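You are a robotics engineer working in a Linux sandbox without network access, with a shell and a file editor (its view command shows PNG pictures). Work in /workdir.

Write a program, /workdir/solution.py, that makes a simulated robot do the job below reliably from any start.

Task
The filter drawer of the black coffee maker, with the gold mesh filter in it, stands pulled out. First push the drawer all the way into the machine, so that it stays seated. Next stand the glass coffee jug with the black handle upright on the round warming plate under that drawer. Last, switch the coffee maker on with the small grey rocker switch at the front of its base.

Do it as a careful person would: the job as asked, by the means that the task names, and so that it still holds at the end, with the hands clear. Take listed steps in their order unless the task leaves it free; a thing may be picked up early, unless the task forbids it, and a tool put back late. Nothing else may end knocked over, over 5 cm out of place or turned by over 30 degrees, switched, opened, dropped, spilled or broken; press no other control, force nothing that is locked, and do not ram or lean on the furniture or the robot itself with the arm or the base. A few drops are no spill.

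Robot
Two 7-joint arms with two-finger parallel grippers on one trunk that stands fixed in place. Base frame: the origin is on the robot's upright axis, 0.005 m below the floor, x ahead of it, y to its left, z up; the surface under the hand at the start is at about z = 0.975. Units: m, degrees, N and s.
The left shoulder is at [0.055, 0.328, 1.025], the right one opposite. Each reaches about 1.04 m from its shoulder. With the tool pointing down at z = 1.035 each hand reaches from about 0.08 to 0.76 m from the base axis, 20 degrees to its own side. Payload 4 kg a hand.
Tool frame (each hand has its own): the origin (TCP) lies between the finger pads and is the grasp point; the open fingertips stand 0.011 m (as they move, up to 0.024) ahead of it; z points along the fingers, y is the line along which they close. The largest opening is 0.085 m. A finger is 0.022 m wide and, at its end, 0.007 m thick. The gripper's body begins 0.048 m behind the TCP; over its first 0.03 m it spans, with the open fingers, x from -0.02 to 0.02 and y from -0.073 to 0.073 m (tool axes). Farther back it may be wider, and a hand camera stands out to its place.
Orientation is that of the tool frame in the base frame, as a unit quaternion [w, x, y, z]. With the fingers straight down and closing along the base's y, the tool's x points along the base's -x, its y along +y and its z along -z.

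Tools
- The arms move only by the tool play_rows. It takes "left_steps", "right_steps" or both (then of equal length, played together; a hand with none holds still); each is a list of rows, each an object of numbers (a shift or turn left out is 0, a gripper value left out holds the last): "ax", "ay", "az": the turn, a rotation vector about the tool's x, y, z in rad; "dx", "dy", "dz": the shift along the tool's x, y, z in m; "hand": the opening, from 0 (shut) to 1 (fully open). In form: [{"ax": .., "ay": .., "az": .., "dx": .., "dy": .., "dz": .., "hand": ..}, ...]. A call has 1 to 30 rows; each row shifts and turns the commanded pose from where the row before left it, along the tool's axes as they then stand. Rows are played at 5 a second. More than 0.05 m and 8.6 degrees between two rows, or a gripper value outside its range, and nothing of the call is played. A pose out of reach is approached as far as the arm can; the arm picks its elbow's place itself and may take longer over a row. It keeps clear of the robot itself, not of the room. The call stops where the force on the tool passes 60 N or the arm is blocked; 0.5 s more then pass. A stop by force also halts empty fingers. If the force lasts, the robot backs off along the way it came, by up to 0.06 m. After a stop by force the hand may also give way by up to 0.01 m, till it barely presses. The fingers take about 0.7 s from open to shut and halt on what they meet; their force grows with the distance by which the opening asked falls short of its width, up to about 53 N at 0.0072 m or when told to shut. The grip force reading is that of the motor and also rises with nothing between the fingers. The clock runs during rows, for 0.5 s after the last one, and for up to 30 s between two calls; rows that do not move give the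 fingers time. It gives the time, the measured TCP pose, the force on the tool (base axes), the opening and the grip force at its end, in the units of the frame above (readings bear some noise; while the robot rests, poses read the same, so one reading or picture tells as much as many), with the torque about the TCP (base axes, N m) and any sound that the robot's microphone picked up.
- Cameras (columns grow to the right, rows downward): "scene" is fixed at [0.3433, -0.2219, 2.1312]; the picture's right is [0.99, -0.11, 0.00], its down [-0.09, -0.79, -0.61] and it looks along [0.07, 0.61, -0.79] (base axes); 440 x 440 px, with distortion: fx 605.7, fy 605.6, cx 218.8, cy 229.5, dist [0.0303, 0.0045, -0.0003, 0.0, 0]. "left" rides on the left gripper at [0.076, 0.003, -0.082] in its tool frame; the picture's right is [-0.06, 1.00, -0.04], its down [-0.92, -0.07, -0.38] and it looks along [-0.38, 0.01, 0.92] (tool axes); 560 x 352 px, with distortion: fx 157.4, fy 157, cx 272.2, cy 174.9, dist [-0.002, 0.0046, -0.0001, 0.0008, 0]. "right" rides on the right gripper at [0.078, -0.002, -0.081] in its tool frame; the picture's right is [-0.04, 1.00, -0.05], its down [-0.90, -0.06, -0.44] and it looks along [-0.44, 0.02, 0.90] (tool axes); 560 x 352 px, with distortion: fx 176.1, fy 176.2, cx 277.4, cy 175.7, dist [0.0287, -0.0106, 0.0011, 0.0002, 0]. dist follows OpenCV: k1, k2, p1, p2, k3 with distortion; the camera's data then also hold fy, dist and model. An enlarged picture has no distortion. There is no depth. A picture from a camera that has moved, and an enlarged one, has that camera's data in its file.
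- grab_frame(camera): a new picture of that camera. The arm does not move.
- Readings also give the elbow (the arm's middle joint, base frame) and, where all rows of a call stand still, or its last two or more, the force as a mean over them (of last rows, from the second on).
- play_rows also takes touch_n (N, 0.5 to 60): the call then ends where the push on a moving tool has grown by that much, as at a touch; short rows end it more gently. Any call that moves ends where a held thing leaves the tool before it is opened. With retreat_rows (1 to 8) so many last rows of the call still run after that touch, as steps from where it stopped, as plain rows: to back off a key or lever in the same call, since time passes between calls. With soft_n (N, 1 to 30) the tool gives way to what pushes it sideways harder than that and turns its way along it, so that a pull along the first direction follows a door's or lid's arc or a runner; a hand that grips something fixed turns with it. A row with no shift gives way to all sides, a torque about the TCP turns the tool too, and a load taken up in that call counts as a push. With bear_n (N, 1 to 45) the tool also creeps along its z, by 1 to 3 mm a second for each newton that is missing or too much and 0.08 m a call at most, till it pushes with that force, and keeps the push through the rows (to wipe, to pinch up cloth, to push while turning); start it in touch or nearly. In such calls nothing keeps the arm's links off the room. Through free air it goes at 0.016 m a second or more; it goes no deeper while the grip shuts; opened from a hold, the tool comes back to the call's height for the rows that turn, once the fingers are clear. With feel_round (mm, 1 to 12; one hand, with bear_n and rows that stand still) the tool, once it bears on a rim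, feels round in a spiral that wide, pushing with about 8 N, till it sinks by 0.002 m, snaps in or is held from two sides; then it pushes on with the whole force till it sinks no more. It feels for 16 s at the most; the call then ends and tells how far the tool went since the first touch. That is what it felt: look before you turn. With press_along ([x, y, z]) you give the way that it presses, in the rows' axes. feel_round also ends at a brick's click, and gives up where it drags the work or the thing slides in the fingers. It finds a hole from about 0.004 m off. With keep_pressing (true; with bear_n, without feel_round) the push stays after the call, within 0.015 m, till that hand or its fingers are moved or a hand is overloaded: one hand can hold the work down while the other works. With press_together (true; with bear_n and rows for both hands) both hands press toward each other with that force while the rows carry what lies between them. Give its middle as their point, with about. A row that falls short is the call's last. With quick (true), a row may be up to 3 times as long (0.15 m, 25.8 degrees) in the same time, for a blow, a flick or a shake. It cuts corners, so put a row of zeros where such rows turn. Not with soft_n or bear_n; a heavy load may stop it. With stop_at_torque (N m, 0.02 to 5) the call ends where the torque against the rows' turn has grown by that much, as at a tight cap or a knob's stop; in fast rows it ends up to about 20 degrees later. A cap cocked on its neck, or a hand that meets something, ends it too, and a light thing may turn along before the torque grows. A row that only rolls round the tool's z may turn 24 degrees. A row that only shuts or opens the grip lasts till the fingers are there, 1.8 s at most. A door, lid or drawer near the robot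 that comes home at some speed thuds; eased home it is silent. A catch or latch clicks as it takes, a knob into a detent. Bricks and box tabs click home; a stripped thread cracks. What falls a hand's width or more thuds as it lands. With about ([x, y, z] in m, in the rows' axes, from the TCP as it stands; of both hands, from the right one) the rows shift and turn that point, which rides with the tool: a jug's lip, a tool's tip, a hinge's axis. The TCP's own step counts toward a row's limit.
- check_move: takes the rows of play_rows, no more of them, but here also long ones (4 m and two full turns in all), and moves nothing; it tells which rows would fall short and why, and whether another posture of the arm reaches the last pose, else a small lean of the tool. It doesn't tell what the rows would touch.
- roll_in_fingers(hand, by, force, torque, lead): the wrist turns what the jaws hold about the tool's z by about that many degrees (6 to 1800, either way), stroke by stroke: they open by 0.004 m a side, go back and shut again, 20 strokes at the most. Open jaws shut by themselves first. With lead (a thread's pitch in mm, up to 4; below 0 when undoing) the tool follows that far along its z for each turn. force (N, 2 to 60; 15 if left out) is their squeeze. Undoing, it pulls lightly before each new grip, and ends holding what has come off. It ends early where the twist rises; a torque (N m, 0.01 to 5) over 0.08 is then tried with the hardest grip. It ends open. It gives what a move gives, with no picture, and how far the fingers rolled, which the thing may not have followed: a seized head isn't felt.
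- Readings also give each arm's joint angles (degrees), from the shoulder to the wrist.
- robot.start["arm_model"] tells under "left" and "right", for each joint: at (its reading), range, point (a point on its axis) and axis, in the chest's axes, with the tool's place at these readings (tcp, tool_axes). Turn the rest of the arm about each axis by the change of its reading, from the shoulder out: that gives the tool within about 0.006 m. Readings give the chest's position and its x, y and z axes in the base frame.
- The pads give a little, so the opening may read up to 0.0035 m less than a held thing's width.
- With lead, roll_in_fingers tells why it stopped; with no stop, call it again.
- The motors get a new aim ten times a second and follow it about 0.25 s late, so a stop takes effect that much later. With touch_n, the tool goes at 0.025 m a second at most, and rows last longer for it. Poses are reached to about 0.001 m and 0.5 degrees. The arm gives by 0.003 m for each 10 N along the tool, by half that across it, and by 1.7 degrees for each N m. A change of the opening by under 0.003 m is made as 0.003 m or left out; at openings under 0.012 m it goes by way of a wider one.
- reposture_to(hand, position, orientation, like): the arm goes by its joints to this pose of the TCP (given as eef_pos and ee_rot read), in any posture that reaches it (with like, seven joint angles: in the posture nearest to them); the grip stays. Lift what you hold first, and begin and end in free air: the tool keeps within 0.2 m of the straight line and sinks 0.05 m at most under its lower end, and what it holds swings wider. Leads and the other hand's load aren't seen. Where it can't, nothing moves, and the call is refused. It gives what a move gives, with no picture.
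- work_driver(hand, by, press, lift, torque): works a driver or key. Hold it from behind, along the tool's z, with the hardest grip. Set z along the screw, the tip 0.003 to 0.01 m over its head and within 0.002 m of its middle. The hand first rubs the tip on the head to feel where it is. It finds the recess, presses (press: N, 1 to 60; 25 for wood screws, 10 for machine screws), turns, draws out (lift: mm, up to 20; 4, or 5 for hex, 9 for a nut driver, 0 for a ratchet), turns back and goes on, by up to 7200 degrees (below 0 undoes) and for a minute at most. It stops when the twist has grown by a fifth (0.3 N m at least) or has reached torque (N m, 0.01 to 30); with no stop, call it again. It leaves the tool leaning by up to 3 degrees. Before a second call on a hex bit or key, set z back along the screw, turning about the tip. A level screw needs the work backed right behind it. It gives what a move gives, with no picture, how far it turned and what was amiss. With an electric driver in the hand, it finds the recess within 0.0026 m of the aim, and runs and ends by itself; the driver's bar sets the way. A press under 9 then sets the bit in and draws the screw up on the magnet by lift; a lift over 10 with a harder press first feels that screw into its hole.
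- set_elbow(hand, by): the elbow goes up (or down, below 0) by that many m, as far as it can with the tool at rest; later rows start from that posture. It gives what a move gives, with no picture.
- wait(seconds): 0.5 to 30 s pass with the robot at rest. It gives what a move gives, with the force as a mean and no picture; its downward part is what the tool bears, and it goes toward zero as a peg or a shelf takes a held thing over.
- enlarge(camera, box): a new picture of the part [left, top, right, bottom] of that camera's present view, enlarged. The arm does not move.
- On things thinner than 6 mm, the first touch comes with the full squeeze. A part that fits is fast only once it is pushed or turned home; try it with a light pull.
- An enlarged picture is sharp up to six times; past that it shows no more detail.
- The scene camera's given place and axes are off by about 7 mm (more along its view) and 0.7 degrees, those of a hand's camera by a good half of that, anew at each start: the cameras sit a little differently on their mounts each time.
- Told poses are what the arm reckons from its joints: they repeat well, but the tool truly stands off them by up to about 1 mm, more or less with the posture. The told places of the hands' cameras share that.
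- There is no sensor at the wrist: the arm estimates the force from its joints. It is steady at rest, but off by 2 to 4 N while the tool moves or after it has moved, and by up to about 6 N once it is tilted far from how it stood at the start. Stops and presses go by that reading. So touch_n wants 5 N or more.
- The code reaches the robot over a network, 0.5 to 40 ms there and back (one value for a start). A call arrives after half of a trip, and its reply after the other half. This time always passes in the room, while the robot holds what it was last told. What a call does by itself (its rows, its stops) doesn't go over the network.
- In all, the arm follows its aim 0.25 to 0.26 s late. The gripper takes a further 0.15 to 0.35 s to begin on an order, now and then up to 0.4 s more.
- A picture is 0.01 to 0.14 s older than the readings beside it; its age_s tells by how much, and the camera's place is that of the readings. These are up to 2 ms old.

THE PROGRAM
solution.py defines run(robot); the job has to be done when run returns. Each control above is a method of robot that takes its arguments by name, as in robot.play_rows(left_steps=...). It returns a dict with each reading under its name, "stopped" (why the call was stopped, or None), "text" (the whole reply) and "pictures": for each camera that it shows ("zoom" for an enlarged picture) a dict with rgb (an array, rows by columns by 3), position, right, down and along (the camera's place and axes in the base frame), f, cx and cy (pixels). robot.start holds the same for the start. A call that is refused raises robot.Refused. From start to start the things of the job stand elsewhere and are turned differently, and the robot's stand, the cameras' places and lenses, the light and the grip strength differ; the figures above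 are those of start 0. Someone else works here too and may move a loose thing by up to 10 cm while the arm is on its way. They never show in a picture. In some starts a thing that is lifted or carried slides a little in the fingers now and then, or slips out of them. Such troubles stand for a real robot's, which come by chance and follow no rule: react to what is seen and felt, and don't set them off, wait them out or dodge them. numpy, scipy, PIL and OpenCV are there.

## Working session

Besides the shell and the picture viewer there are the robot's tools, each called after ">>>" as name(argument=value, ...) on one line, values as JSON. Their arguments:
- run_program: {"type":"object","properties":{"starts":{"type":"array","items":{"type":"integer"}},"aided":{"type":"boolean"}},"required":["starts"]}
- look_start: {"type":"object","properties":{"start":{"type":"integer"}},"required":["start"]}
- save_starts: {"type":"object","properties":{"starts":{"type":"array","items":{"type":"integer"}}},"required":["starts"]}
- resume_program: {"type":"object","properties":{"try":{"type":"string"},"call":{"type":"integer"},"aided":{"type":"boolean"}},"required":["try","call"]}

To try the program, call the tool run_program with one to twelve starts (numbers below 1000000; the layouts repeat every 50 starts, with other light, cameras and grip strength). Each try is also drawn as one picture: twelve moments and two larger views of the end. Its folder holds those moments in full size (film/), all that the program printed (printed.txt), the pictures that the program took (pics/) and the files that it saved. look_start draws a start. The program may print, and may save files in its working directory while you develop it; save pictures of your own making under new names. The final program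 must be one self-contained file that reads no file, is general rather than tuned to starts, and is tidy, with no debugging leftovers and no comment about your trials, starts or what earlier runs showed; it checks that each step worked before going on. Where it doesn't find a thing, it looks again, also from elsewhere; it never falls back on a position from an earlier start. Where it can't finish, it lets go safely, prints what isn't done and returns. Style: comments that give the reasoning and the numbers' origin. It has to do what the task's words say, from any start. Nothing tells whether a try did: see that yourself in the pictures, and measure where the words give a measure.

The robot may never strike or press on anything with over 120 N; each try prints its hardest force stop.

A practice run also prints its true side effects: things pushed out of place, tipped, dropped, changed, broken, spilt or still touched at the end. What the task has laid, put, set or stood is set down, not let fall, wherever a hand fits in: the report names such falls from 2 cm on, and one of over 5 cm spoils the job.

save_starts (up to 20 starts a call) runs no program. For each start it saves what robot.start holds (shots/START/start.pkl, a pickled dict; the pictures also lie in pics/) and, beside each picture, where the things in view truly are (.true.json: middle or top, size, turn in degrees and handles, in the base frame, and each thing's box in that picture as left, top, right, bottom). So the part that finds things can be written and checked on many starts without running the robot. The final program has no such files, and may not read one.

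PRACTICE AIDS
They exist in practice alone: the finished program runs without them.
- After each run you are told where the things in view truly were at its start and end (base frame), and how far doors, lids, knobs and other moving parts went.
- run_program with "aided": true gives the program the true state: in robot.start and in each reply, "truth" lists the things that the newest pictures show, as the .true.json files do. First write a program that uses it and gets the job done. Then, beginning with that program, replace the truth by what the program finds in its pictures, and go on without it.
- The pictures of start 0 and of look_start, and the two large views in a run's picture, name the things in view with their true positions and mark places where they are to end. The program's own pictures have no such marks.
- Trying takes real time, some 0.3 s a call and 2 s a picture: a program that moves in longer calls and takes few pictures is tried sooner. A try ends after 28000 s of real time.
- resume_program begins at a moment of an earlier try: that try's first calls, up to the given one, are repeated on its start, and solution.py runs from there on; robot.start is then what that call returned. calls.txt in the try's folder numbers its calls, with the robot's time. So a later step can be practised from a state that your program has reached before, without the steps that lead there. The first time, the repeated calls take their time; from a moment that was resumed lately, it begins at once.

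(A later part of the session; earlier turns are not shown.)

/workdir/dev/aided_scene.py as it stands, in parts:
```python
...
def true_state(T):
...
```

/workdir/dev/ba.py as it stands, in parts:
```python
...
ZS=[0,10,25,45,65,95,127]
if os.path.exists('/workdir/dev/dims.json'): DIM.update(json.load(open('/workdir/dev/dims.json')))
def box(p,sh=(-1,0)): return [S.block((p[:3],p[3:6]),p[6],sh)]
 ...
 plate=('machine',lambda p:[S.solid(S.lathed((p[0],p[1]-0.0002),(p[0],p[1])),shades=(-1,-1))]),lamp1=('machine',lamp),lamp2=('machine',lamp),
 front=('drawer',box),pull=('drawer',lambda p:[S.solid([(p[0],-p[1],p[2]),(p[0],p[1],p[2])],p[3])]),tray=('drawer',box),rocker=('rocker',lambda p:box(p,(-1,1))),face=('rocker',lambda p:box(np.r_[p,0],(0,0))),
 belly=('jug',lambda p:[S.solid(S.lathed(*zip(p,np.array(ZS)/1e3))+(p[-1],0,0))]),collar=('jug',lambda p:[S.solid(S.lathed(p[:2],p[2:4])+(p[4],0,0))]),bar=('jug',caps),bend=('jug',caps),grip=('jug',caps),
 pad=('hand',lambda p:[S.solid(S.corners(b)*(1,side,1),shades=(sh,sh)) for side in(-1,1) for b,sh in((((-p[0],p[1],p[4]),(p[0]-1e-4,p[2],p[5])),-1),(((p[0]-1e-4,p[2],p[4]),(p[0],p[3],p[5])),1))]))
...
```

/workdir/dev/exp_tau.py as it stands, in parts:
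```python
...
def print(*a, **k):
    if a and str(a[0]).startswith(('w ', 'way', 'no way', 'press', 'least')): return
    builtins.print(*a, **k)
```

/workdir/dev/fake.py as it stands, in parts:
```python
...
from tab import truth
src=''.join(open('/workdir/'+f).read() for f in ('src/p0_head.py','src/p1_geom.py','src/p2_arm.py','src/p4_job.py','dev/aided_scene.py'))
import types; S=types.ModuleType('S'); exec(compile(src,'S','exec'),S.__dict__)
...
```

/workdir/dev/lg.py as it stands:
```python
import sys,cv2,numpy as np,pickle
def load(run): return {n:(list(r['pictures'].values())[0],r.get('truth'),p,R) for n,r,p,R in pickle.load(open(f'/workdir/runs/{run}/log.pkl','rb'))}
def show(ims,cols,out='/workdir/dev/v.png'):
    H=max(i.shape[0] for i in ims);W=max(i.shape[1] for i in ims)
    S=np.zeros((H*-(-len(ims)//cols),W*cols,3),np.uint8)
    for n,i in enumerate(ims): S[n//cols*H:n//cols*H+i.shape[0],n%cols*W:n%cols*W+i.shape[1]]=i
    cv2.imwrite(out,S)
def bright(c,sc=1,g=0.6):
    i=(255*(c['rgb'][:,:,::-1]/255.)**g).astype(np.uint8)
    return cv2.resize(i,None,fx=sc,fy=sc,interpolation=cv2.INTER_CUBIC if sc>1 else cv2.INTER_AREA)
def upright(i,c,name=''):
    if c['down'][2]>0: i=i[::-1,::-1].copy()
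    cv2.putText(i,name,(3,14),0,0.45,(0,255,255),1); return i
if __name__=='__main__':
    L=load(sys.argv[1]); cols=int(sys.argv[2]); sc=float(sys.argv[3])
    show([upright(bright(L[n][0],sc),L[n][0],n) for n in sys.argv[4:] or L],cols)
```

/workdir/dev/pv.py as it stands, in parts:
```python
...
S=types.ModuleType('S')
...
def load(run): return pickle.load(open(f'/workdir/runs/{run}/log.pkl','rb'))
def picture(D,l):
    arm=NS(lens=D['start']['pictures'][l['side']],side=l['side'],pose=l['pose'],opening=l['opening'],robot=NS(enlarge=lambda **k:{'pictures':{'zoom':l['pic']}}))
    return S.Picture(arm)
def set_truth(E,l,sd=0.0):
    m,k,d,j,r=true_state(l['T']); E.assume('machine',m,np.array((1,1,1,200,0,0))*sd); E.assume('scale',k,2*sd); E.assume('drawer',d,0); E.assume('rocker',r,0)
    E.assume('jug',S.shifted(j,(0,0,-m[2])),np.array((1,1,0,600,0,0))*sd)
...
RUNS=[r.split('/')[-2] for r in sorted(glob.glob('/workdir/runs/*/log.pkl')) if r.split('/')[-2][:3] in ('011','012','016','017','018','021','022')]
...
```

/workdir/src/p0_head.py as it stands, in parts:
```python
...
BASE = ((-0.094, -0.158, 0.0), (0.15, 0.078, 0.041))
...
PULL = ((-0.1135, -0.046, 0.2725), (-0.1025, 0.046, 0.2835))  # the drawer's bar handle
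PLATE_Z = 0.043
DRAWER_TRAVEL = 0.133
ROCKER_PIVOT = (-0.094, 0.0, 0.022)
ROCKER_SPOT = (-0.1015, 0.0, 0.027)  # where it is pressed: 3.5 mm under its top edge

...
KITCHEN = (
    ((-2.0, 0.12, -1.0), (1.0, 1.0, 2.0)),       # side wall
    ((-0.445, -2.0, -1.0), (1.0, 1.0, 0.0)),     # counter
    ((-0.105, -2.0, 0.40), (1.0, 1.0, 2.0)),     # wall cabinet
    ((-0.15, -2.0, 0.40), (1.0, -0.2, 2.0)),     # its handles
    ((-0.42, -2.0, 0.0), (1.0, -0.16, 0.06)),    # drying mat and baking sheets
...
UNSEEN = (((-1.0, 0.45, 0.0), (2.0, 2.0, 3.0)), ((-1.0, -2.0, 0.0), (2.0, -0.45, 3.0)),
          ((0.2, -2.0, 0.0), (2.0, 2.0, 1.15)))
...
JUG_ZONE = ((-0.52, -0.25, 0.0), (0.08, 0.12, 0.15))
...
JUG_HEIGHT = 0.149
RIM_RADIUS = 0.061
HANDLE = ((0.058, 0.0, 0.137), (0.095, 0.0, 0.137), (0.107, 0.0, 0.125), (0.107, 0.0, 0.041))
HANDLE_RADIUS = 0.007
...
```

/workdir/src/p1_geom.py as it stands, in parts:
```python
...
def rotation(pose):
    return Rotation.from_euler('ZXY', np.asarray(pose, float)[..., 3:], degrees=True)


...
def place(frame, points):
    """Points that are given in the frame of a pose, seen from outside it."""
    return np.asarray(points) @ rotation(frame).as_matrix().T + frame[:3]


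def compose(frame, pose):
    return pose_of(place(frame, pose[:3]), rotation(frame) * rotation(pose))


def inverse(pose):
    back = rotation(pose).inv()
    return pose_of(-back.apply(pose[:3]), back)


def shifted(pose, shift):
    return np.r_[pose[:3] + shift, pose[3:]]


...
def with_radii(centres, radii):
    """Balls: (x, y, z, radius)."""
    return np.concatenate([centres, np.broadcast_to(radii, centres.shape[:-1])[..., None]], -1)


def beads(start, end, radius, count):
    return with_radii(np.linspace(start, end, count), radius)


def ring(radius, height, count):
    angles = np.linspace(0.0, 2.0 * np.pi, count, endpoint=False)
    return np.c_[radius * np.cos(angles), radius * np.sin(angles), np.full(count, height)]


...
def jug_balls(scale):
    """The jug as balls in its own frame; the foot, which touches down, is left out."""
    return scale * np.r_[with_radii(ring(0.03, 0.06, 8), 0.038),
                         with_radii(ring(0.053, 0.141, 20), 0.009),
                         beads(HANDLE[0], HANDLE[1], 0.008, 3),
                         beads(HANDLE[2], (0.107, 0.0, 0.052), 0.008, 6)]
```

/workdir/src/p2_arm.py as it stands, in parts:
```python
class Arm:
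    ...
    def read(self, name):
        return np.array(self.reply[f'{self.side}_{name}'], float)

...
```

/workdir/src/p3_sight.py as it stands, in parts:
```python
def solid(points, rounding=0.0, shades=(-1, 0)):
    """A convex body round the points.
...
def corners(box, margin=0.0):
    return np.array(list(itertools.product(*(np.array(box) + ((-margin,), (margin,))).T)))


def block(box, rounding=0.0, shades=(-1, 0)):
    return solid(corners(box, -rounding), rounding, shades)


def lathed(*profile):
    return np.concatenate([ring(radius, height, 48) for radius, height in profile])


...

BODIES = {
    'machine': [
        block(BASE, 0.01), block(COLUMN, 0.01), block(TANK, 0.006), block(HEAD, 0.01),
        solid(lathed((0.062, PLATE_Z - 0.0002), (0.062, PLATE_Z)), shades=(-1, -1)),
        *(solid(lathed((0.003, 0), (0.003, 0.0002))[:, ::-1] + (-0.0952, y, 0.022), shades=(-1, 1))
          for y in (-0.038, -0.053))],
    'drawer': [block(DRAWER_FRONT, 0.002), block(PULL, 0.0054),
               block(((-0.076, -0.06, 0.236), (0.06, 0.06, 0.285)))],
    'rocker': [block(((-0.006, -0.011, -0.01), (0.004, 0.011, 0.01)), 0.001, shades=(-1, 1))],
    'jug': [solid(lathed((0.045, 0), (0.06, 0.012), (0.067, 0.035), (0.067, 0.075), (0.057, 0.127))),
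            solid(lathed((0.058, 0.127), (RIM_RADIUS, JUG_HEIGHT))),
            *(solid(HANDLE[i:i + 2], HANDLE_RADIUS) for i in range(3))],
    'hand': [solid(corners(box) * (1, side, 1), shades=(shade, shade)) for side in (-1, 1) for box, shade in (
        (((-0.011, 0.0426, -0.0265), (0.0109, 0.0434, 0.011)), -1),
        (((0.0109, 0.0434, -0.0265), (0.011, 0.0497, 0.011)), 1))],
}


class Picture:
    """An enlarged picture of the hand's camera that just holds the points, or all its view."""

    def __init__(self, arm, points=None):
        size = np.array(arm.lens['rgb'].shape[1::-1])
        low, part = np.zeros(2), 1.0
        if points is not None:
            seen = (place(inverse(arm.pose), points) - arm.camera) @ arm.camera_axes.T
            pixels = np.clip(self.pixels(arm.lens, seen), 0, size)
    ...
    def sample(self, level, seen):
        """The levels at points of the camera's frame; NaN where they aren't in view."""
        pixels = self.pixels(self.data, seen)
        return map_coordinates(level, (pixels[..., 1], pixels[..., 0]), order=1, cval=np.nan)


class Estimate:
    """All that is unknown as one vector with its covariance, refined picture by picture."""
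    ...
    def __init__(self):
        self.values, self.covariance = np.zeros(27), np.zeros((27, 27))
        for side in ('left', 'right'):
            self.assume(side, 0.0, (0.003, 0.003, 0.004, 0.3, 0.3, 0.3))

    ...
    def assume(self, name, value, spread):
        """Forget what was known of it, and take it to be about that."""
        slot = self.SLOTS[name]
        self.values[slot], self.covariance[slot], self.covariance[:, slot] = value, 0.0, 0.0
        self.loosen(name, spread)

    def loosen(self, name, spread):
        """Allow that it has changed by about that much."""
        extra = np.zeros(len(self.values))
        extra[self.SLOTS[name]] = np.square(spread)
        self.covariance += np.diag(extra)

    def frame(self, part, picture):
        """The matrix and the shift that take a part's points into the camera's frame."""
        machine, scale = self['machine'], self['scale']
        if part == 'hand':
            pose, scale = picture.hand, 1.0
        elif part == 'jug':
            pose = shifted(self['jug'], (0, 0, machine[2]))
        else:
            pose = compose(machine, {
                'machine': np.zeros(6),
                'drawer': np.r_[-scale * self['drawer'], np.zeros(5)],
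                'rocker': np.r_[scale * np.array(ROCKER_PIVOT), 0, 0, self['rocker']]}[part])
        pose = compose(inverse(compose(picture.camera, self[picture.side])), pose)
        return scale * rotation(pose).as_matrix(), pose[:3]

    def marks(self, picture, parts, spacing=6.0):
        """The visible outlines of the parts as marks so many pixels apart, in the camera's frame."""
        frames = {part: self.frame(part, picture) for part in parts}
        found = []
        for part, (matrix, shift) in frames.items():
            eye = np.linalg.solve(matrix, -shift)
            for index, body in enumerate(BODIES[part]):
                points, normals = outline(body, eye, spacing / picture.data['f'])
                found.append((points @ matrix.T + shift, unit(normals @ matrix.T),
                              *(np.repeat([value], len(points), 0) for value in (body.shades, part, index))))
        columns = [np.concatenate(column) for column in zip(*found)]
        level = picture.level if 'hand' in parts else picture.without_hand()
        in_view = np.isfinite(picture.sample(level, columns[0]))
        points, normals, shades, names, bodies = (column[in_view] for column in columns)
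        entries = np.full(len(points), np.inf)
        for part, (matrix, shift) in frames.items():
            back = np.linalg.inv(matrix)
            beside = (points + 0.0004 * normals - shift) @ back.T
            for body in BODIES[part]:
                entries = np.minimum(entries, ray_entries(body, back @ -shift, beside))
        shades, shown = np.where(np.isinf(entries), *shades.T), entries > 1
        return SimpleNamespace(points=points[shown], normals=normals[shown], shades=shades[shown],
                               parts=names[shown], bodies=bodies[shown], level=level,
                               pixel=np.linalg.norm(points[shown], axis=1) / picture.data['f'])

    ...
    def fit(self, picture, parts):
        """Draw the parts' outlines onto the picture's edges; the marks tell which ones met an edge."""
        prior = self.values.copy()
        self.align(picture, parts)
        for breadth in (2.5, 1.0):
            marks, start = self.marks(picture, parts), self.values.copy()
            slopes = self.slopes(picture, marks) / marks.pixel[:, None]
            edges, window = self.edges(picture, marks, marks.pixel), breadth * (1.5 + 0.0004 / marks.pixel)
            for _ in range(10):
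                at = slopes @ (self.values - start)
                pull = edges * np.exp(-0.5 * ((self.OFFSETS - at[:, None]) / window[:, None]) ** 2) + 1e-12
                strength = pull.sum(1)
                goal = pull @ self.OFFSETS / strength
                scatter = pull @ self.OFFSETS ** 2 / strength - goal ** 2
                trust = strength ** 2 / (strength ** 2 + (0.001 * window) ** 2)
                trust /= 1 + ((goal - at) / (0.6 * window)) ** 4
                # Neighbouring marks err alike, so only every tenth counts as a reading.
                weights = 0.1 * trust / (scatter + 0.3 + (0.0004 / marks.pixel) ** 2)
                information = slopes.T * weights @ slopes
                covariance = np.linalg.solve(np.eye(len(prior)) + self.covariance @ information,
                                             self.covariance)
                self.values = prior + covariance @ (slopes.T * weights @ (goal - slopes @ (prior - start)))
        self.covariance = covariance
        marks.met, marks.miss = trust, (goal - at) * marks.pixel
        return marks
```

View /workdir/dev/v.png

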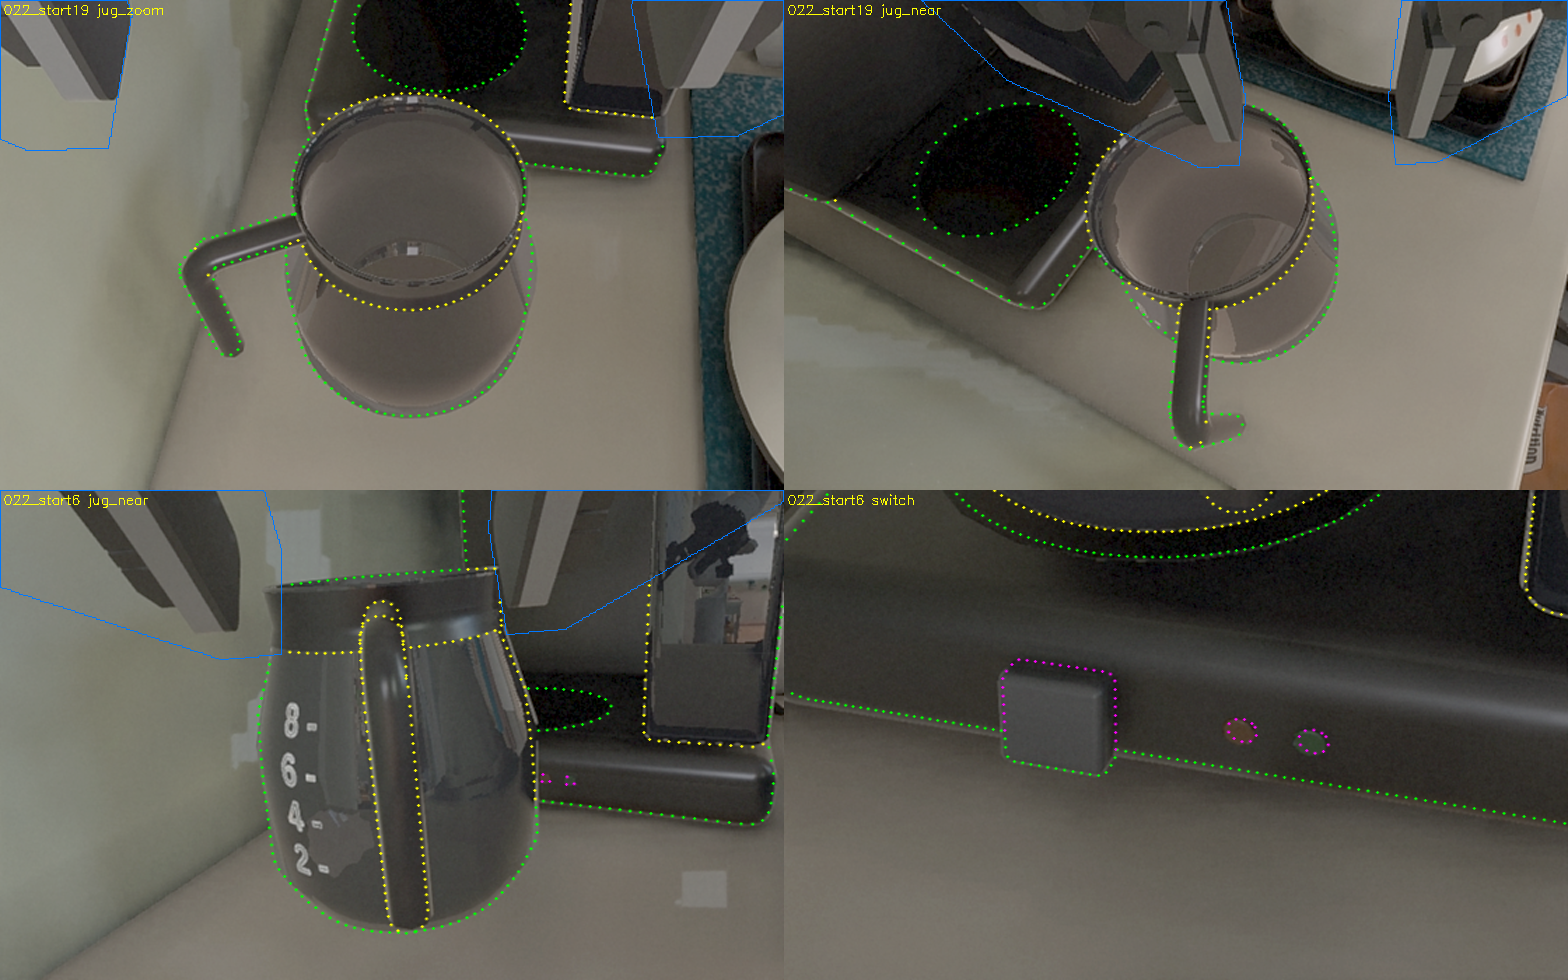

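```bash
cd /workdir && export OMP_NUM_THREADS=1 && python3 - <<'E'
import json
d=json.load(open('dev/dims.json')); d['belly']=[50,60.5,66.5,67.5,66.5,60.5,51,0]; d['collar']+= [0]; d['face']=[-5.3,-10,-10,-5.1,10,9]; d['bar']=[50,136,94,134,6.7]; d['pad']=[11,42.6,44,50,-27,9]
json.dump(d,open('dev/dims.json','w'))
s=open('dev/ba.py').read()
s=s.replace("S.lathed(*zip(p,np.array(ZS)/1e3))","S.lathed(*zip(p,np.array(ZS)/1e3))+(p[-1],0,0)").replace("S.lathed(p[:2],p[2:])","S.lathed(p[:2],p[2:4])+(p[4],0,0)")
s=s.replace("rocker=('rocker',lambda p:box(p,(-1,1))),","rocker=('rocker',lambda p:box(p,(-1,1))),face=('rocker',lambda p:box(np.r_[p,0],(0,0))),")
open('dev/ba.py','w').write(s)
E
timeout 570 python3 dev/ba.py 2 2 1.5 1.5 1.2 1 1 1 2>&1 | tail -22
cat > /tmp/t.py <<'E'
import sys; sys.path.insert(0,'/workdir/dev')
from pv import *
for r in RUNS[-8:]:
    D=load(r); k=true_state(D['log'][3]['T'])[1]; pw=0; out=[]
    for t in D['tr']:
        if 0.005<t['w']<0.016 and 0.049<pw<0.051:
            c=t['T']['coffee carafe']; h=c['yaw']-90; j=np.r_[np.array(c['centre'][:2])-0.0235*k*np.array([np.cos(np.radians(h)),np.sin(np.radians(h))]),c['foot_top_z'][0],h,0,0]
            p=S.place(S.inverse(j),t['pose'][:3])/k*1e3; out.append('w%.0f r%.1f y%.1f z%.0f'%(t['w']*1e3,np.hypot(*p[:2]),p[1],p[2]))
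        pw=t['w']
    print(r,out)
E
python3 /tmp/t.py
```

```text
1.0 step 0.28 met 0.796
base [ -87.3 -159.1    1.1  149.2   81.5   39.8   10.8] n 15677.0 met 0.92
column [  86.2 -159.    40.2  148.6   82.7  340.    12.4] n 4597.0 met 0.66
tank [ -67.6 -155.3   40.6   72.4  -90.6  244.     7. ] n 11878.0 met 0.86
lid [ -78.3 -158.3  325.6  149.5   81.3  359.4   13.6] n 1861.0 met 0.92
housing [-72.8 -83.6 229.5 140.   82.2 333.8   1.4] n 1033.0 met 0.73
shoulder [ -74.1 -159.7  279.   140.   -71.6  334.8    1.9] n 740.0 met 0.71
plate [61.4 40.9] n 10426.0 met 0.64
lamp1 [-38.6  21.4   3.  -90.4] n 1168.0 met 0.88
lamp2 [-53.4  21.4   3.  -90.4] n 1191.0 met 0.85
front [-82.1 -70.1 229.6 -73.1  68.6 321.6   4.4] n 5293.0 met 0.89
pull [-107.2   28.5  278.1    5.5] n 1733.0 met 0.89
tray [-75.7 -67.  229.   60.9  65.  270.7   2. ] n 784.0 met 0.64
rocker [ -5.4 -11.9 -11.7   3.7  11.5  10.4   2.6] n 4624.0 met 0.71
face [ -4.9 -12.2 -11.1  -5.   11.1  10.7] n 4739.0 met 0.77
belly [53.  60.  67.  66.4 66.6 59.4 51.   0.2] n 12074.0 met 0.67
collar [ 52.8 124.5  52.1 148.7  -0.1] n 10597.0 met 0.80
bar [ 50.2 138.1  96.8 130.9   6.6] n 2513.0 met 0.85
bend [ 91.2 134.7 103.  124.4   6.6] n 1787.0 met 0.76
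grip [103.5 121.3 104.3  44.5   6.7] n 6288.0 met 0.88
pad [ 10.1  42.3  44.7  50.  -25.9   9.7] n 2228.0 met 0.85
[-0.34 -0.48 -1.73  0.04  0.04 -0.15] [2.28 2.03 5.24 0.22 0.24 0.27]
021_start13 ['w8 r47.3 y-47.3 z153', 'w15 r105.3 y-0.7 z125']
021_start27 ['w13 r83.4 y0.5 z140', 'w13 r105.8 y0.4 z124']
022_start1 ['w13 r84.8 y0.4 z139', 'w13 r105.0 y0.4 z125']
022_start13 ['w8 r48.1 y-41.0 z155', 'w15 r84.1 y-0.6 z140', 'w15 r105.0 y0.1 z125']
022_start19 ['w7 r49.1 y49.1 z151', 'w7 r48.0 y41.6 z151', 'w12 r84.0 y0.0 z140', 'w13 r105.3 y0.8 z126']
022_start24 ['w13 r84.0 y-0.3 z141', 'w13 r105.7 y-0.4 z125']
022_start37 ['w8 r48.7 y-48.7 z151', 'w15 r84.5 y0.7 z141', 'w14 r104.8 y0.7 z125']
022_start6 ['w13 r84.1 y0.1 z140', 'w13 r104.3 y0.0 z124']
```

```bash
cd /workdir && python3 - <<'E'
s=open('src/p0_head.py').read()
a=s.index("BASE = "); b=s.index("PLATE_Z =")
s=s[:a]+'''BASE = ((-0.0875, -0.159, 0.001), (0.15, 0.0815, 0.0405))
COLUMN = ((0.086, -0.159, 0.035), (0.15, 0.082, 0.34))
TANK = ((-0.0676, -0.155, 0.041), (0.0724, -0.0906, 0.244))
HOUSING = ((-0.073, -0.083, 0.23), (0.14, 0.082, 0.334))    # round the drawer
SHOULDER = ((-0.074, -0.159, 0.279), (0.14, -0.07, 0.334))  # over the tank
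LID = ((-0.0785, -0.159, 0.326), (0.15, 0.0815, 0.3595))
DRAWER_FRONT = ((-0.082, -0.0695, 0.2296), (-0.073, 0.0695, 0.3216))
TRAY = ((-0.076, -0.066, 0.229), (0.06, 0.066, 0.27))
PULL = ((-0.113, -0.034, 0.2725), (-0.102, 0.034, 0.2835))  # the drawer's bar handle
'''+s[b:]
s=s.replace("DRAWER_TRAVEL = 0.133\n","DRAWER_TRAVEL = 0.133\nCOUNTER_HEIGHT = 0.975  # grows and shrinks with the whole workplace\n")
s=s.replace("RIM_RADIUS = 0.061\n","RIM_RADIUS = 0.0485  # to the middle of its wall, which is 0.0075 thick\nBELLY = ((0.053, 0.0), (0.06, 0.01), (0.067, 0.025), (0.0667, 0.065), (0.0594, 0.095), (0.051, 0.127))\nCOLLAR = ((0.0528, 0.1245), (0.0521, JUG_HEIGHT))\n")
s=s.replace("HANDLE = ((0.058, 0.0, 0.137), (0.095, 0.0, 0.137), (0.107, 0.0, 0.125), (0.107, 0.0, 0.041))","HANDLE = ((0.05, 0.0, 0.138), (0.092, 0.0, 0.133), (0.1035, 0.0, 0.123), (0.1043, 0.0, 0.0445))")
open('src/p0_head.py','w').write(s)

s=open('src/p1_geom.py').read()
s=s.replace("""    return scale * np.r_[with_radii(ring(0.03, 0.06, 8), 0.038),
                         with_radii(ring(0.053, 0.141, 20), 0.009),
                         beads(HANDLE[0], HANDLE[1], 0.008, 3),
                         beads(HANDLE[2], (0.107, 0.0, 0.052), 0.008, 6)]""","""    return scale * np.r_[with_radii(ring(0.032, 0.045, 8), 0.036),
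                         with_radii(ring(0.03, 0.09, 6), 0.032),
                         with_radii(ring(0.045, 0.141, 16), 0.009),
                         beads(HANDLE[0], HANDLE[1], 0.008, 4),
                         beads(HANDLE[2], HANDLE[3], 0.008, 7)]""")
open('src/p1_geom.py','w').write(s)

s=open('src/p3_sight.py').read()
a=s.index("BODIES = {"); b=s.index("class Picture")
s=s[:a]+'''BODIES = {
    'machine': [
        block(BASE, 0.011), block(COLUMN, 0.011), block(TANK, 0.007), block(LID, 0.0135),
        block(HOUSING), block(SHOULDER),
        solid(lathed((0.0614, 0.0412), (0.0614, 0.0414)), shades=(-1, -1)),  # warming plate
        *(solid(lathed((0.003, 0), (0.003, 0.0002))[:, ::-1] + (-0.0904, y, 0.0214), shades=(-1, 1))
          for y in (-0.0386, -0.0534))],                                     # lamps
    'drawer': [block(DRAWER_FRONT, 0.004), block(PULL, 0.0054), block(TRAY)],
    'rocker': [block(((-0.0054, -0.0117, -0.0115), (0.0037, 0.0117, 0.0105)), 0.0026, (-1, 1)),
               block(((-0.0051, -0.0116, -0.011), (-0.0049, 0.0116, 0.0107)), shades=(0, 0))],
    'jug': [solid(lathed(*BELLY)), solid(lathed(*COLLAR))],
    'handle': [solid(HANDLE[i:i + 2], 0.0067) for i in range(3)],
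    # The open fingers' pads: their black rubber, and the light metal side next to it.
    'pads': [solid(corners(box) * (1, side, 1), shades=(shade, shade)) for side in (-1, 1)
             for box, shade in ((((-0.0101, 0.0423, -0.026), (0.01, 0.0447, 0.0097)), -1),
                                (((0.01, 0.0447, -0.026), (0.0101, 0.05, 0.0097)), 1))],
}
MACHINE_PARTS, JUG_PARTS = ('machine', 'drawer', 'rocker'), ('jug', 'handle')


'''+s[b:]
s=s.replace("'hand' in parts","'pads' in parts").replace("part == 'hand'","part == 'pads'").replace("elif part == 'jug':","elif part in JUG_PARTS:")
a=s.index("    def loosen("); b=s.index("        if part == 'pads'")
s=s[:a]+'''    def loosen(self, name, spread):
        """Allow that it has changed by about that much; a matrix holds one such change a row."""
        changes = np.zeros((6, len(self.values)))
        if np.ndim(spread):
            changes[:, self.SLOTS[name]] = spread if np.ndim(spread) == 2 else np.diag(spread)
        else:
            changes[0, self.SLOTS[name]] = spread
        self.covariance += changes.T @ changes

    def machine_pose(self):
        return shifted(self['machine'], (0, 0, COUNTER_HEIGHT * self['scale']))

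    def frame(self, part, picture):
        """The matrix and the shift that take a part's points into the camera's frame."""
        machine, scale = self.machine_pose(), self['scale']
'''+s[b:]
s=s.replace("def marks(self, picture, parts, spacing=6.0):","def marks(self, picture, parts, spacing=6.0, beyond_view=False):").replace("in_view = np.isfinite(picture.sample(level, columns[0]))","in_view = np.isfinite(picture.sample(level, columns[0])) | beyond_view")
s=s.replace("self.assume(side, 0.0, (0.003, 0.003, 0.004, 0.3, 0.3, 0.3))","self.assume(side, 0.0, (0.003, 0.003, 0.006, 0.3, 0.3, 0.3))")
s=s.replace("""        marks.met, marks.miss = trust, (goal - at) * marks.pixel
        return marks
""","""        nearest = np.where(np.abs(self.OFFSETS - at[:, None]) < 0.7 * window[:, None], edges, 0.0)
        marks.met = self.merit(nearest.max(1))
        return marks

    @staticmethod
    def merit(edges):
        return edges / (edges + 0.03 ** 2)

    def search(self, picture, parts, places, count):
        \"\"\"The most likely few of the places (x, y, z, yaw, scale): dark inside and light outside.\"\"\"
        marks = self.marks(picture, parts, 0.03 * picture.data['f'], beyond_view=True)
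        matrix, shift = self.frame(parts[0], picture)
        pairs = (marks.points + np.multiply.outer((0.008, -0.008), marks.normals))[:, marks.shades < 0]
        pairs = (pairs.reshape(-1, 3) - shift) @ np.linalg.inv(matrix).T
        to_camera, scores = inverse(compose(picture.camera, self[picture.side])), []
        for batch in np.array_split(places, len(places) // 2000 + 1):
            turns = Rotation.from_euler('z', -batch[:, 3], degrees=True).as_matrix()
            points = pairs @ (turns * batch[:, 4, None, None]) + batch[:, None, :3]
            outside, inside = np.split(picture.sample(marks.level, place(to_camera, points)), 2, 1)
            scores += list(np.nansum(np.tanh((outside - inside) / 0.4), 1))
        places, best = places[np.argsort(scores)[::-1]], []
        while len(best) < count and len(places):
            best.append(places[0])
            places = places[np.linalg.norm(places[:, :2] - places[0, :2], axis=1) > 0.04]
        return best


def share(marks, *parts):
    \"\"\"How well the parts' outlines met edges, from 0 to 1; a few marks prove little.\"\"\"
    met = marks.met[np.isin(marks.parts, parts)]
    return met.sum() / (len(met) + 5)


class Scene:
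    \"\"\"What is known of the machine and the jug, and the looks that keep it up to date.\"\"\"

    def __init__(self):
        self.estimate = Estimate()
        self.kitchen = None  # the machine's pose before it was touched
        self.jug_known = False

    machine = property(lambda self: self.estimate.machine_pose())
    yaw = property(lambda self: self.machine[3])
    inward = property(lambda self: rotation(self.machine).apply((1, 0, 0)))
    scale = property(lambda self: self.estimate['scale'])
    drawer = property(lambda self: self.estimate['drawer'])
    rocker = property(lambda self: self.estimate['rocker'])

    @property
    def jug(self):
        return shifted(self.estimate['jug'], (0, 0, self.machine[2])) if self.jug_known else None

    def point(self, *local):
        return place(self.machine, self.scale * np.array(local, float))

    def local(self, point):
        return place(inverse(self.machine), point) / self.scale

    def obstacles(self, drawer):
        \"\"\"Pairs of a frame and the boxes in it, with the drawer that far open.\"\"\"
        if self.kitchen is None:
            return [(np.zeros(6), np.array(UNSEEN))]
        out = np.array(((drawer, 0, 0), (0, 0, 0)))
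        machine = [BASE, COLUMN, TANK, HOUSING, SHOULDER, LID, DRAWER_FRONT - out, PULL - out]
        kitchen = KITCHEN if self.jug_known else (*KITCHEN, JUG_ZONE)
        return [(self.machine, self.scale * np.array(machine)),
                (self.kitchen, self.scale * np.array(kitchen))]

    def jug_obstacle(self):
        if not self.jug_known:
            return np.zeros((0, 4))
        balls = jug_balls(self.scale)
        return with_radii(place(self.jug, balls[:, :3]), balls[:, 3])

    def best_fit(self, picture, parts, guesses, judged):
        \"\"\"Fit from each guess, {name: (value, spread)}, and keep what suits the judged parts best.\"\"\"
        trials = []
        for guess in guesses:
            estimate = copy.deepcopy(self.estimate)
            for name, (value, spread) in guess.items():
                estimate.assume(name, value, spread)
            marks = estimate.fit(picture, parts)
            trials.append(((marks.met[np.isin(marks.parts, judged)] - 0.45).sum(), estimate, marks))
        _, self.estimate, marks = max(trials, key=lambda trial: trial[0])
        return marks

    def see_pads(self, arm):
        pads = np.concatenate([body.corners for body in BODIES['pads']])
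        self.estimate.fit(Picture(arm, place(arm.pose, 1.3 * pads)), ['pads'])

    def spot_machine(self, picture):
        \"\"\"Search the whole counter within the robot's reach.\"\"\"
        self.estimate.assume('machine', np.r_[picture.camera[:2] + (0.5, 0.15), np.zeros(4)], 0.0)
        self.estimate.assume('scale', 0.94, 0.0)
        self.estimate.assume('drawer', 0.122, 0.008)
        places = np.array([(x, y, COUNTER_HEIGHT * scale, yaw, scale) for x, y, yaw, scale in itertools.product(
            np.arange(0.55, 1.1, 0.02), np.arange(-0.7, 0.7, 0.016), range(-48, 49, 12), np.arange(0.86, 1.04, 0.03))])
        guesses = [{'machine': ((x, y, 0, yaw, 0, 0), (0.015, 0.01, 0.007, 4, 0, 0)), 'scale': (scale, 0.02)}
                   for x, y, _, yaw, scale in self.estimate.search(picture, MACHINE_PARTS, places, 6)]
        return self.best_fit(picture, MACHINE_PARTS, guesses, MACHINE_PARTS)

    def spot_jug(self, picture):
        \"\"\"Search the counter before the machine.\"\"\"
        self.estimate.assume('jug', np.r_[self.point(-0.28, -0.02, 0)[:2], np.zeros(4)], 0.0)
        spots = self.point(*itertools.product(np.arange(-0.5, -0.13, 0.006), np.arange(-0.22, 0.1, 0.006), [0]))
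        places = np.c_[spots, np.tile((0, self.scale), (len(spots), 1))]
        guesses = [{'jug': ((x, y, 0, 0, 0, 0), (0.008, 0.008, 0.001, 0, 0, 0))}
                   for x, y, *_ in self.estimate.search(picture, ['jug'], places, 3)]
        return self.best_fit(picture, (*MACHINE_PARTS, 'jug'), guesses, ['jug'])

    def spot_handle(self, picture):
        spot = self.estimate['jug'][:3]
        guesses = [{'jug': (np.r_[spot, heading, 0, 0], (0.004, 0.004, 0.001, 7, 0, 0))}
                   for heading in range(0, 360, 18)]
        return self.best_fit(picture, MACHINE_PARTS + JUG_PARTS, guesses, JUG_PARTS)
""")
open('src/p3_sight.py','w').write(s)
s=open('dev/pv.py').read()
s=s.replace("'hand'","'pads'").replace("E.assume('machine',m,","E.assume('machine',S.shifted(m,(0,0,-0.975*k)),")
open('dev/pv.py','w').write(s)
E
cat > dev/t_machine.py <<'E'
from pv import *
def err(sc,l):
    m,k,d,j,r=true_state(l['T']); e=S.place(S.inverse(m),sc.point(-0.09,0,0.04))-k*np.array((-0.09,0,0.04))
    return '%s %.1f k%.1f d%.1f'%((e*1e3).round(1),sc.yaw-m[3],(sc.scale-k)*100,(sc.drawer-d)*1e3)
def one(r):
    L=(D:=load(r))['log']; sc=S.Scene(); t=time.time(); out=[r[4:]]
    i0=max(i for i,l in enumerate(L) if l['name']=='survey')
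    for i in {0,i0}:
        sc.estimate.fit(picture(D,L[i+3]),['pads']); M=sc.spot_machine(picture(D,L[i])); out+=['%.2f'%S.share(M,*S.MACHINE_PARTS),err(sc,L[i])]
    for n,l in enumerate(L[i0+1:i0+7]):
        M=sc.estimate.fit(picture(D,l),['pads'] if l['name']=='pads' else S.MACHINE_PARTS)
        out+=['%.2f'%S.share(M,*S.MACHINE_PARTS)] if l['name']!='pads' else [err(sc,l)]
    return ' '.join(out+['%.0fs'%(time.time()-t)])
if __name__=='__main__':
    from multiprocessing import Pool
    with Pool(2) as p:
        for o in p.imap(one,list({r.split('_')[1]:r for r in RUNS}.values())): print(o)
E
OMP_NUM_THREADS=1 timeout 500 python3 dev/t_machine.py
```

```text
start0 0.82 [ 1.2 -0.6 -0.4] -0.1 k-0.1 d1.8 0.86 0.88 [0.1 0.  0.5] 0.2 k0.0 d0.1 0.88 0.87 [-0.   0.2  0.4] 0.1 k0.1 d-0.5 2s
start37 0.61 [-229.1  -12.9  -86.3] 3.2 k-8.3 d-6.5 0.62 [ 15.6 -97.5  39.8] 27.1 k3.3 d-5.6 0.34 0.51 [ 15.8 -91.1  39.9] 30.1 k3.3 d0.8 0.26 0.32 [ 19.  -88.1  39.7] 30.2 k3.7 d2.8 4s
start39 0.58 [162.1  77.7 -17. ] -3.4 k-2.8 d-1.2 0.40 0.47 [157.2  74.8 -16.2] -3.8 k-2.6 d0.9 0.37 0.39 [157.9  74.  -15.4] -3.7 k-2.5 d1.4 2s
start12 0.82 [-3.  -2.9  3.9] 0.6 k-0.6 d2.1 0.88 0.90 [-0.8 -1.9  2.7] 0.0 k-0.7 d-0.2 0.88 0.91 [-1.1 -0.6  2.1] 0.2 k-0.5 d-0.7 2s
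start13 0.79 [-5.6  1.3 -1.6] 0.3 k-0.7 d-5.3 0.70 0.89 [-3.6  1.   0.5] 0.3 k-0.6 d-0.9 0.85 0.87 [-2.1  0.1  1.1] 0.1 k-0.5 d-1.0 2s
start27 0.72 [ 33.4  11.9 -15.4] -5.2 k-2.0 d4.0 0.76 0.85 [3.1 2.1 0.2] 0.2 k-0.4 d2.0 0.89 0.87 [-1.   2.9  1.5] 0.6 k-0.8 d0.3 2s
start34 0.71 [ 27.8   1.3 -19.9] -1.9 k-3.4 d-10.0 0.59 0.62 [ 29.3  -0.4 -18.7] -1.9 k-3.3 d-12.0 0.34 0.46 [ 30.1  -0.6 -16.8] -1.9 k-3.3 d-10.6 2s
start5 0.53 [ -38.9 -232.6  -16.5] 3.7 k-1.9 d-4.6 0.44 0.05 [ -37.  -234.8  -18.7] 4.1 k-2.1 d-6.6 0.63 0.68 [ -46.4 -233.6   -9.4] 3.8 k-1.4 d-2.7 2s
start15 0.61 [ 182.6  -16.8 -139.5] 0.4 k-13.5 d-7.8 0.56 0.55 [ 171.5  -18.4 -137.6] 1.5 k-13.2 d-13.5 0.41 0.28 [ 171.   -18.1 -137.3] 1.4 k-13.6 d-13.7 2s
start18 0.81 [-0.4  0.3  1.4] 0.1 k-0.6 d-1.1 0.79 0.87 [-1.4  1.   1.9] 0.4 k-0.5 d-1.5 0.85 0.86 [-0.5  0.7  1.7] 0.3 k-0.4 d-0.7 2s
start31 0.73 [13.4  5.6 -2.8] -3.6 k0.1 d-2.8 0.51 0.82 [ 5.8  1.3 -1.6] -1.8 k0.3 d-0.5 0.60 0.81 [ 3.9 -1.1 -0.1] -1.8 k-0.2 d1.7 2s
start63 0.69 [25.   5.7 -2.2] 0.8 k-0.8 d-3.2 0.75 0.87 [-1.3  1.8  1.2] 0.3 k-0.3 d-1.8 0.84 0.88 [-1.1 -1.4  1.7] -0.1 k-0.6 d-0.6 2s
start8 0.55 [ 172.3  -89.4 -114.5] -1.8 k-10.9 d-3.1 0.48 0.16 [ 166.4  -86.3 -114.5] 0.6 k-10.8 d-2.6 0.37 0.38 [ 166.9  -86.2 -113.3] 0.6 k-11.3 d-1.7 2s
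start1 0.66 [ 42.6  25.9 -10.6] -2.7 k-2.4 d9.1 0.58 0.53 [ 33.8  13.9 -10.6] -0.3 k-2.3 d9.8 0.51 0.48 [ 33.7  14.1 -10.2] -0.3 k-2.3 d9.9 2s
start19 0.75 [-9.8 -2.   4.8] 6.6 k-0.9 d-5.5 0.51 0.53 [-15.   -3.1   9. ] 8.2 k-0.5 d-7.4 0.53 0.46 [-15.7  -4.5  10.1] 8.2 k-0.6 d-5.7 2s
start24 0.78 [-3.2  2.4 -2.3] 2.8 k-0.1 d-2.7 0.87 0.85 [-0.4  3.1 -1.6] 0.9 k-0.1 d-2.1 0.81 0.86 [-2.3  1.7  0.8] 0.8 k-0.5 d-1.9 2s
start6 0.61 [-96.8 -62.1  47.9] 6.2 k4.5 d-0.0 0.47 0.50 [-94.8 -61.9  48.2] 5.5 k4.5 d3.0 0.31 0.27 [-93.7 -61.9  47.9] 5.3 k4.6 d3.6 2s
```

```bash
cd /workdir; ls; ls src dev; wc -l src/*; cat src/p0_head.py
```

```text
dev
pics
runs
shots
solution.py
src
start0
dev:
aided_scene.py
ba.py
base0.py
dims.json
exp_null.py
exp_tau.py
fake.py
fk.sh
fs.sh
kin0.py
lg.py
lv.py
mk_aided.sh
mounts.pkl
null0.py
null1.py
ortho.py
pv.py
sheet.py
sheet0.png
sheet1.png
sheetL0.png
t_machine.py
tab.py
tr.py
v.png
v1.png
why.py

src:
p0_head.py
p1_geom.py
p2_arm.py
p3_sight.py
p4_job.py
   67 src/p0_head.py
  128 src/p1_geom.py
  292 src/p2_arm.py
  370 src/p3_sight.py
  479 src/p4_job.py
 1336 total
"""Shut the coffee maker's filter drawer, stand the jug on the plate, switch on.

One hand does the whole job. Its camera finds the machine and the jug by
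fitting simple solid models to their outlines (Scene), every move is first
played through on a model of the arm (Routes), and every step is checked by
sight before the next one begins (Job).

A pose is [x, y, z, yaw, bank, tilt] in m and degrees: turns about z, then the
new x, then the new y. The things' shapes were measured in rectified close-up
pictures. They are given at nominal size; the actual scale is fitted.
"""
import copy
import itertools
from types import SimpleNamespace

import cv2
import numpy as np
from scipy.linalg import null_space
from scipy.ndimage import grey_dilation, map_coordinates
from scipy.spatial import ConvexHull
from scipy.spatial.distance import cdist
from scipy.spatial.transform import Rotation

# The machine's frame: origin on the counter under the middle of the warming
# plate, x into the machine, y to the left. Boxes are (low corner, high corner).
BASE = ((-0.0875, -0.159, 0.001), (0.15, 0.0815, 0.0405))
COLUMN = ((0.086, -0.159, 0.035), (0.15, 0.082, 0.34))
TANK = ((-0.0676, -0.155, 0.041), (0.0724, -0.0906, 0.244))
HOUSING = ((-0.073, -0.083, 0.23), (0.14, 0.082, 0.334))    # round the drawer
SHOULDER = ((-0.074, -0.159, 0.279), (0.14, -0.07, 0.334))  # over the tank
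LID = ((-0.0785, -0.159, 0.326), (0.15, 0.0815, 0.3595))
DRAWER_FRONT = ((-0.082, -0.0695, 0.2296), (-0.073, 0.0695, 0.3216))
TRAY = ((-0.076, -0.066, 0.229), (0.06, 0.066, 0.27))
PULL = ((-0.113, -0.034, 0.2725), (-0.102, 0.034, 0.2835))  # the drawer's bar handle
PLATE_Z = 0.043
DRAWER_TRAVEL = 0.133
COUNTER_HEIGHT = 0.975  # grows and shrinks with the whole workplace
ROCKER_PIVOT = (-0.094, 0.0, 0.022)
ROCKER_SPOT = (-0.1015, 0.0, 0.027)  # where it is pressed: 3.5 mm under its top edge

# The kitchen corner round the machine, as zones to keep out of.
KITCHEN = (
    ((-2.0, 0.12, -1.0), (1.0, 1.0, 2.0)),       # side wall
    ((-0.445, -2.0, -1.0), (1.0, 1.0, 0.0)),     # counter
    ((-0.105, -2.0, 0.40), (1.0, 1.0, 2.0)),     # wall cabinet
    ((-0.15, -2.0, 0.40), (1.0, -0.2, 2.0)),     # its handles
    ((-0.42, -2.0, 0.0), (1.0, -0.16, 0.06)),    # drying mat and baking sheets
    ((-0.37, -0.45, 0.0), (-0.09, -0.18, 0.17)),  # pot lid on them
    ((-0.03, -2.0, 0.0), (1.0, -0.16, 0.40)),    # ornaments at the back
    ((-0.26, -2.0, 0.0), (1.0, -0.66, 0.28)),    # glasses and dish rack
)
# Until the machine is found (base frame): all beside the robot's shoulders, and all
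# that may stand on a counter at about z = 0.975.
UNSEEN = (((-1.0, 0.45, 0.0), (2.0, 2.0, 3.0)), ((-1.0, -2.0, 0.0), (2.0, -0.45, 3.0)),
          ((0.2, -2.0, 0.0), (2.0, 2.0, 1.15)))
# Where the jug may stand, and how high it reaches, as long as it isn't found.
JUG_ZONE = ((-0.52, -0.25, 0.0), (0.08, 0.12, 0.15))

# The jug's frame: origin in the middle of its foot, x toward the handle.
JUG_HEIGHT = 0.149
RIM_RADIUS = 0.0485  # to the middle of its wall, which is 0.0075 thick
BELLY = ((0.053, 0.0), (0.06, 0.01), (0.067, 0.025), (0.0667, 0.065), (0.0594, 0.095), (0.051, 0.127))
COLLAR = ((0.0528, 0.1245), (0.0521, JUG_HEIGHT))
HANDLE = ((0.05, 0.0, 0.138), (0.092, 0.0, 0.133), (0.1035, 0.0, 0.123), (0.1043, 0.0, 0.0445))
HANDLE_RADIUS = 0.007

FULL_OPENING = 0.085
```

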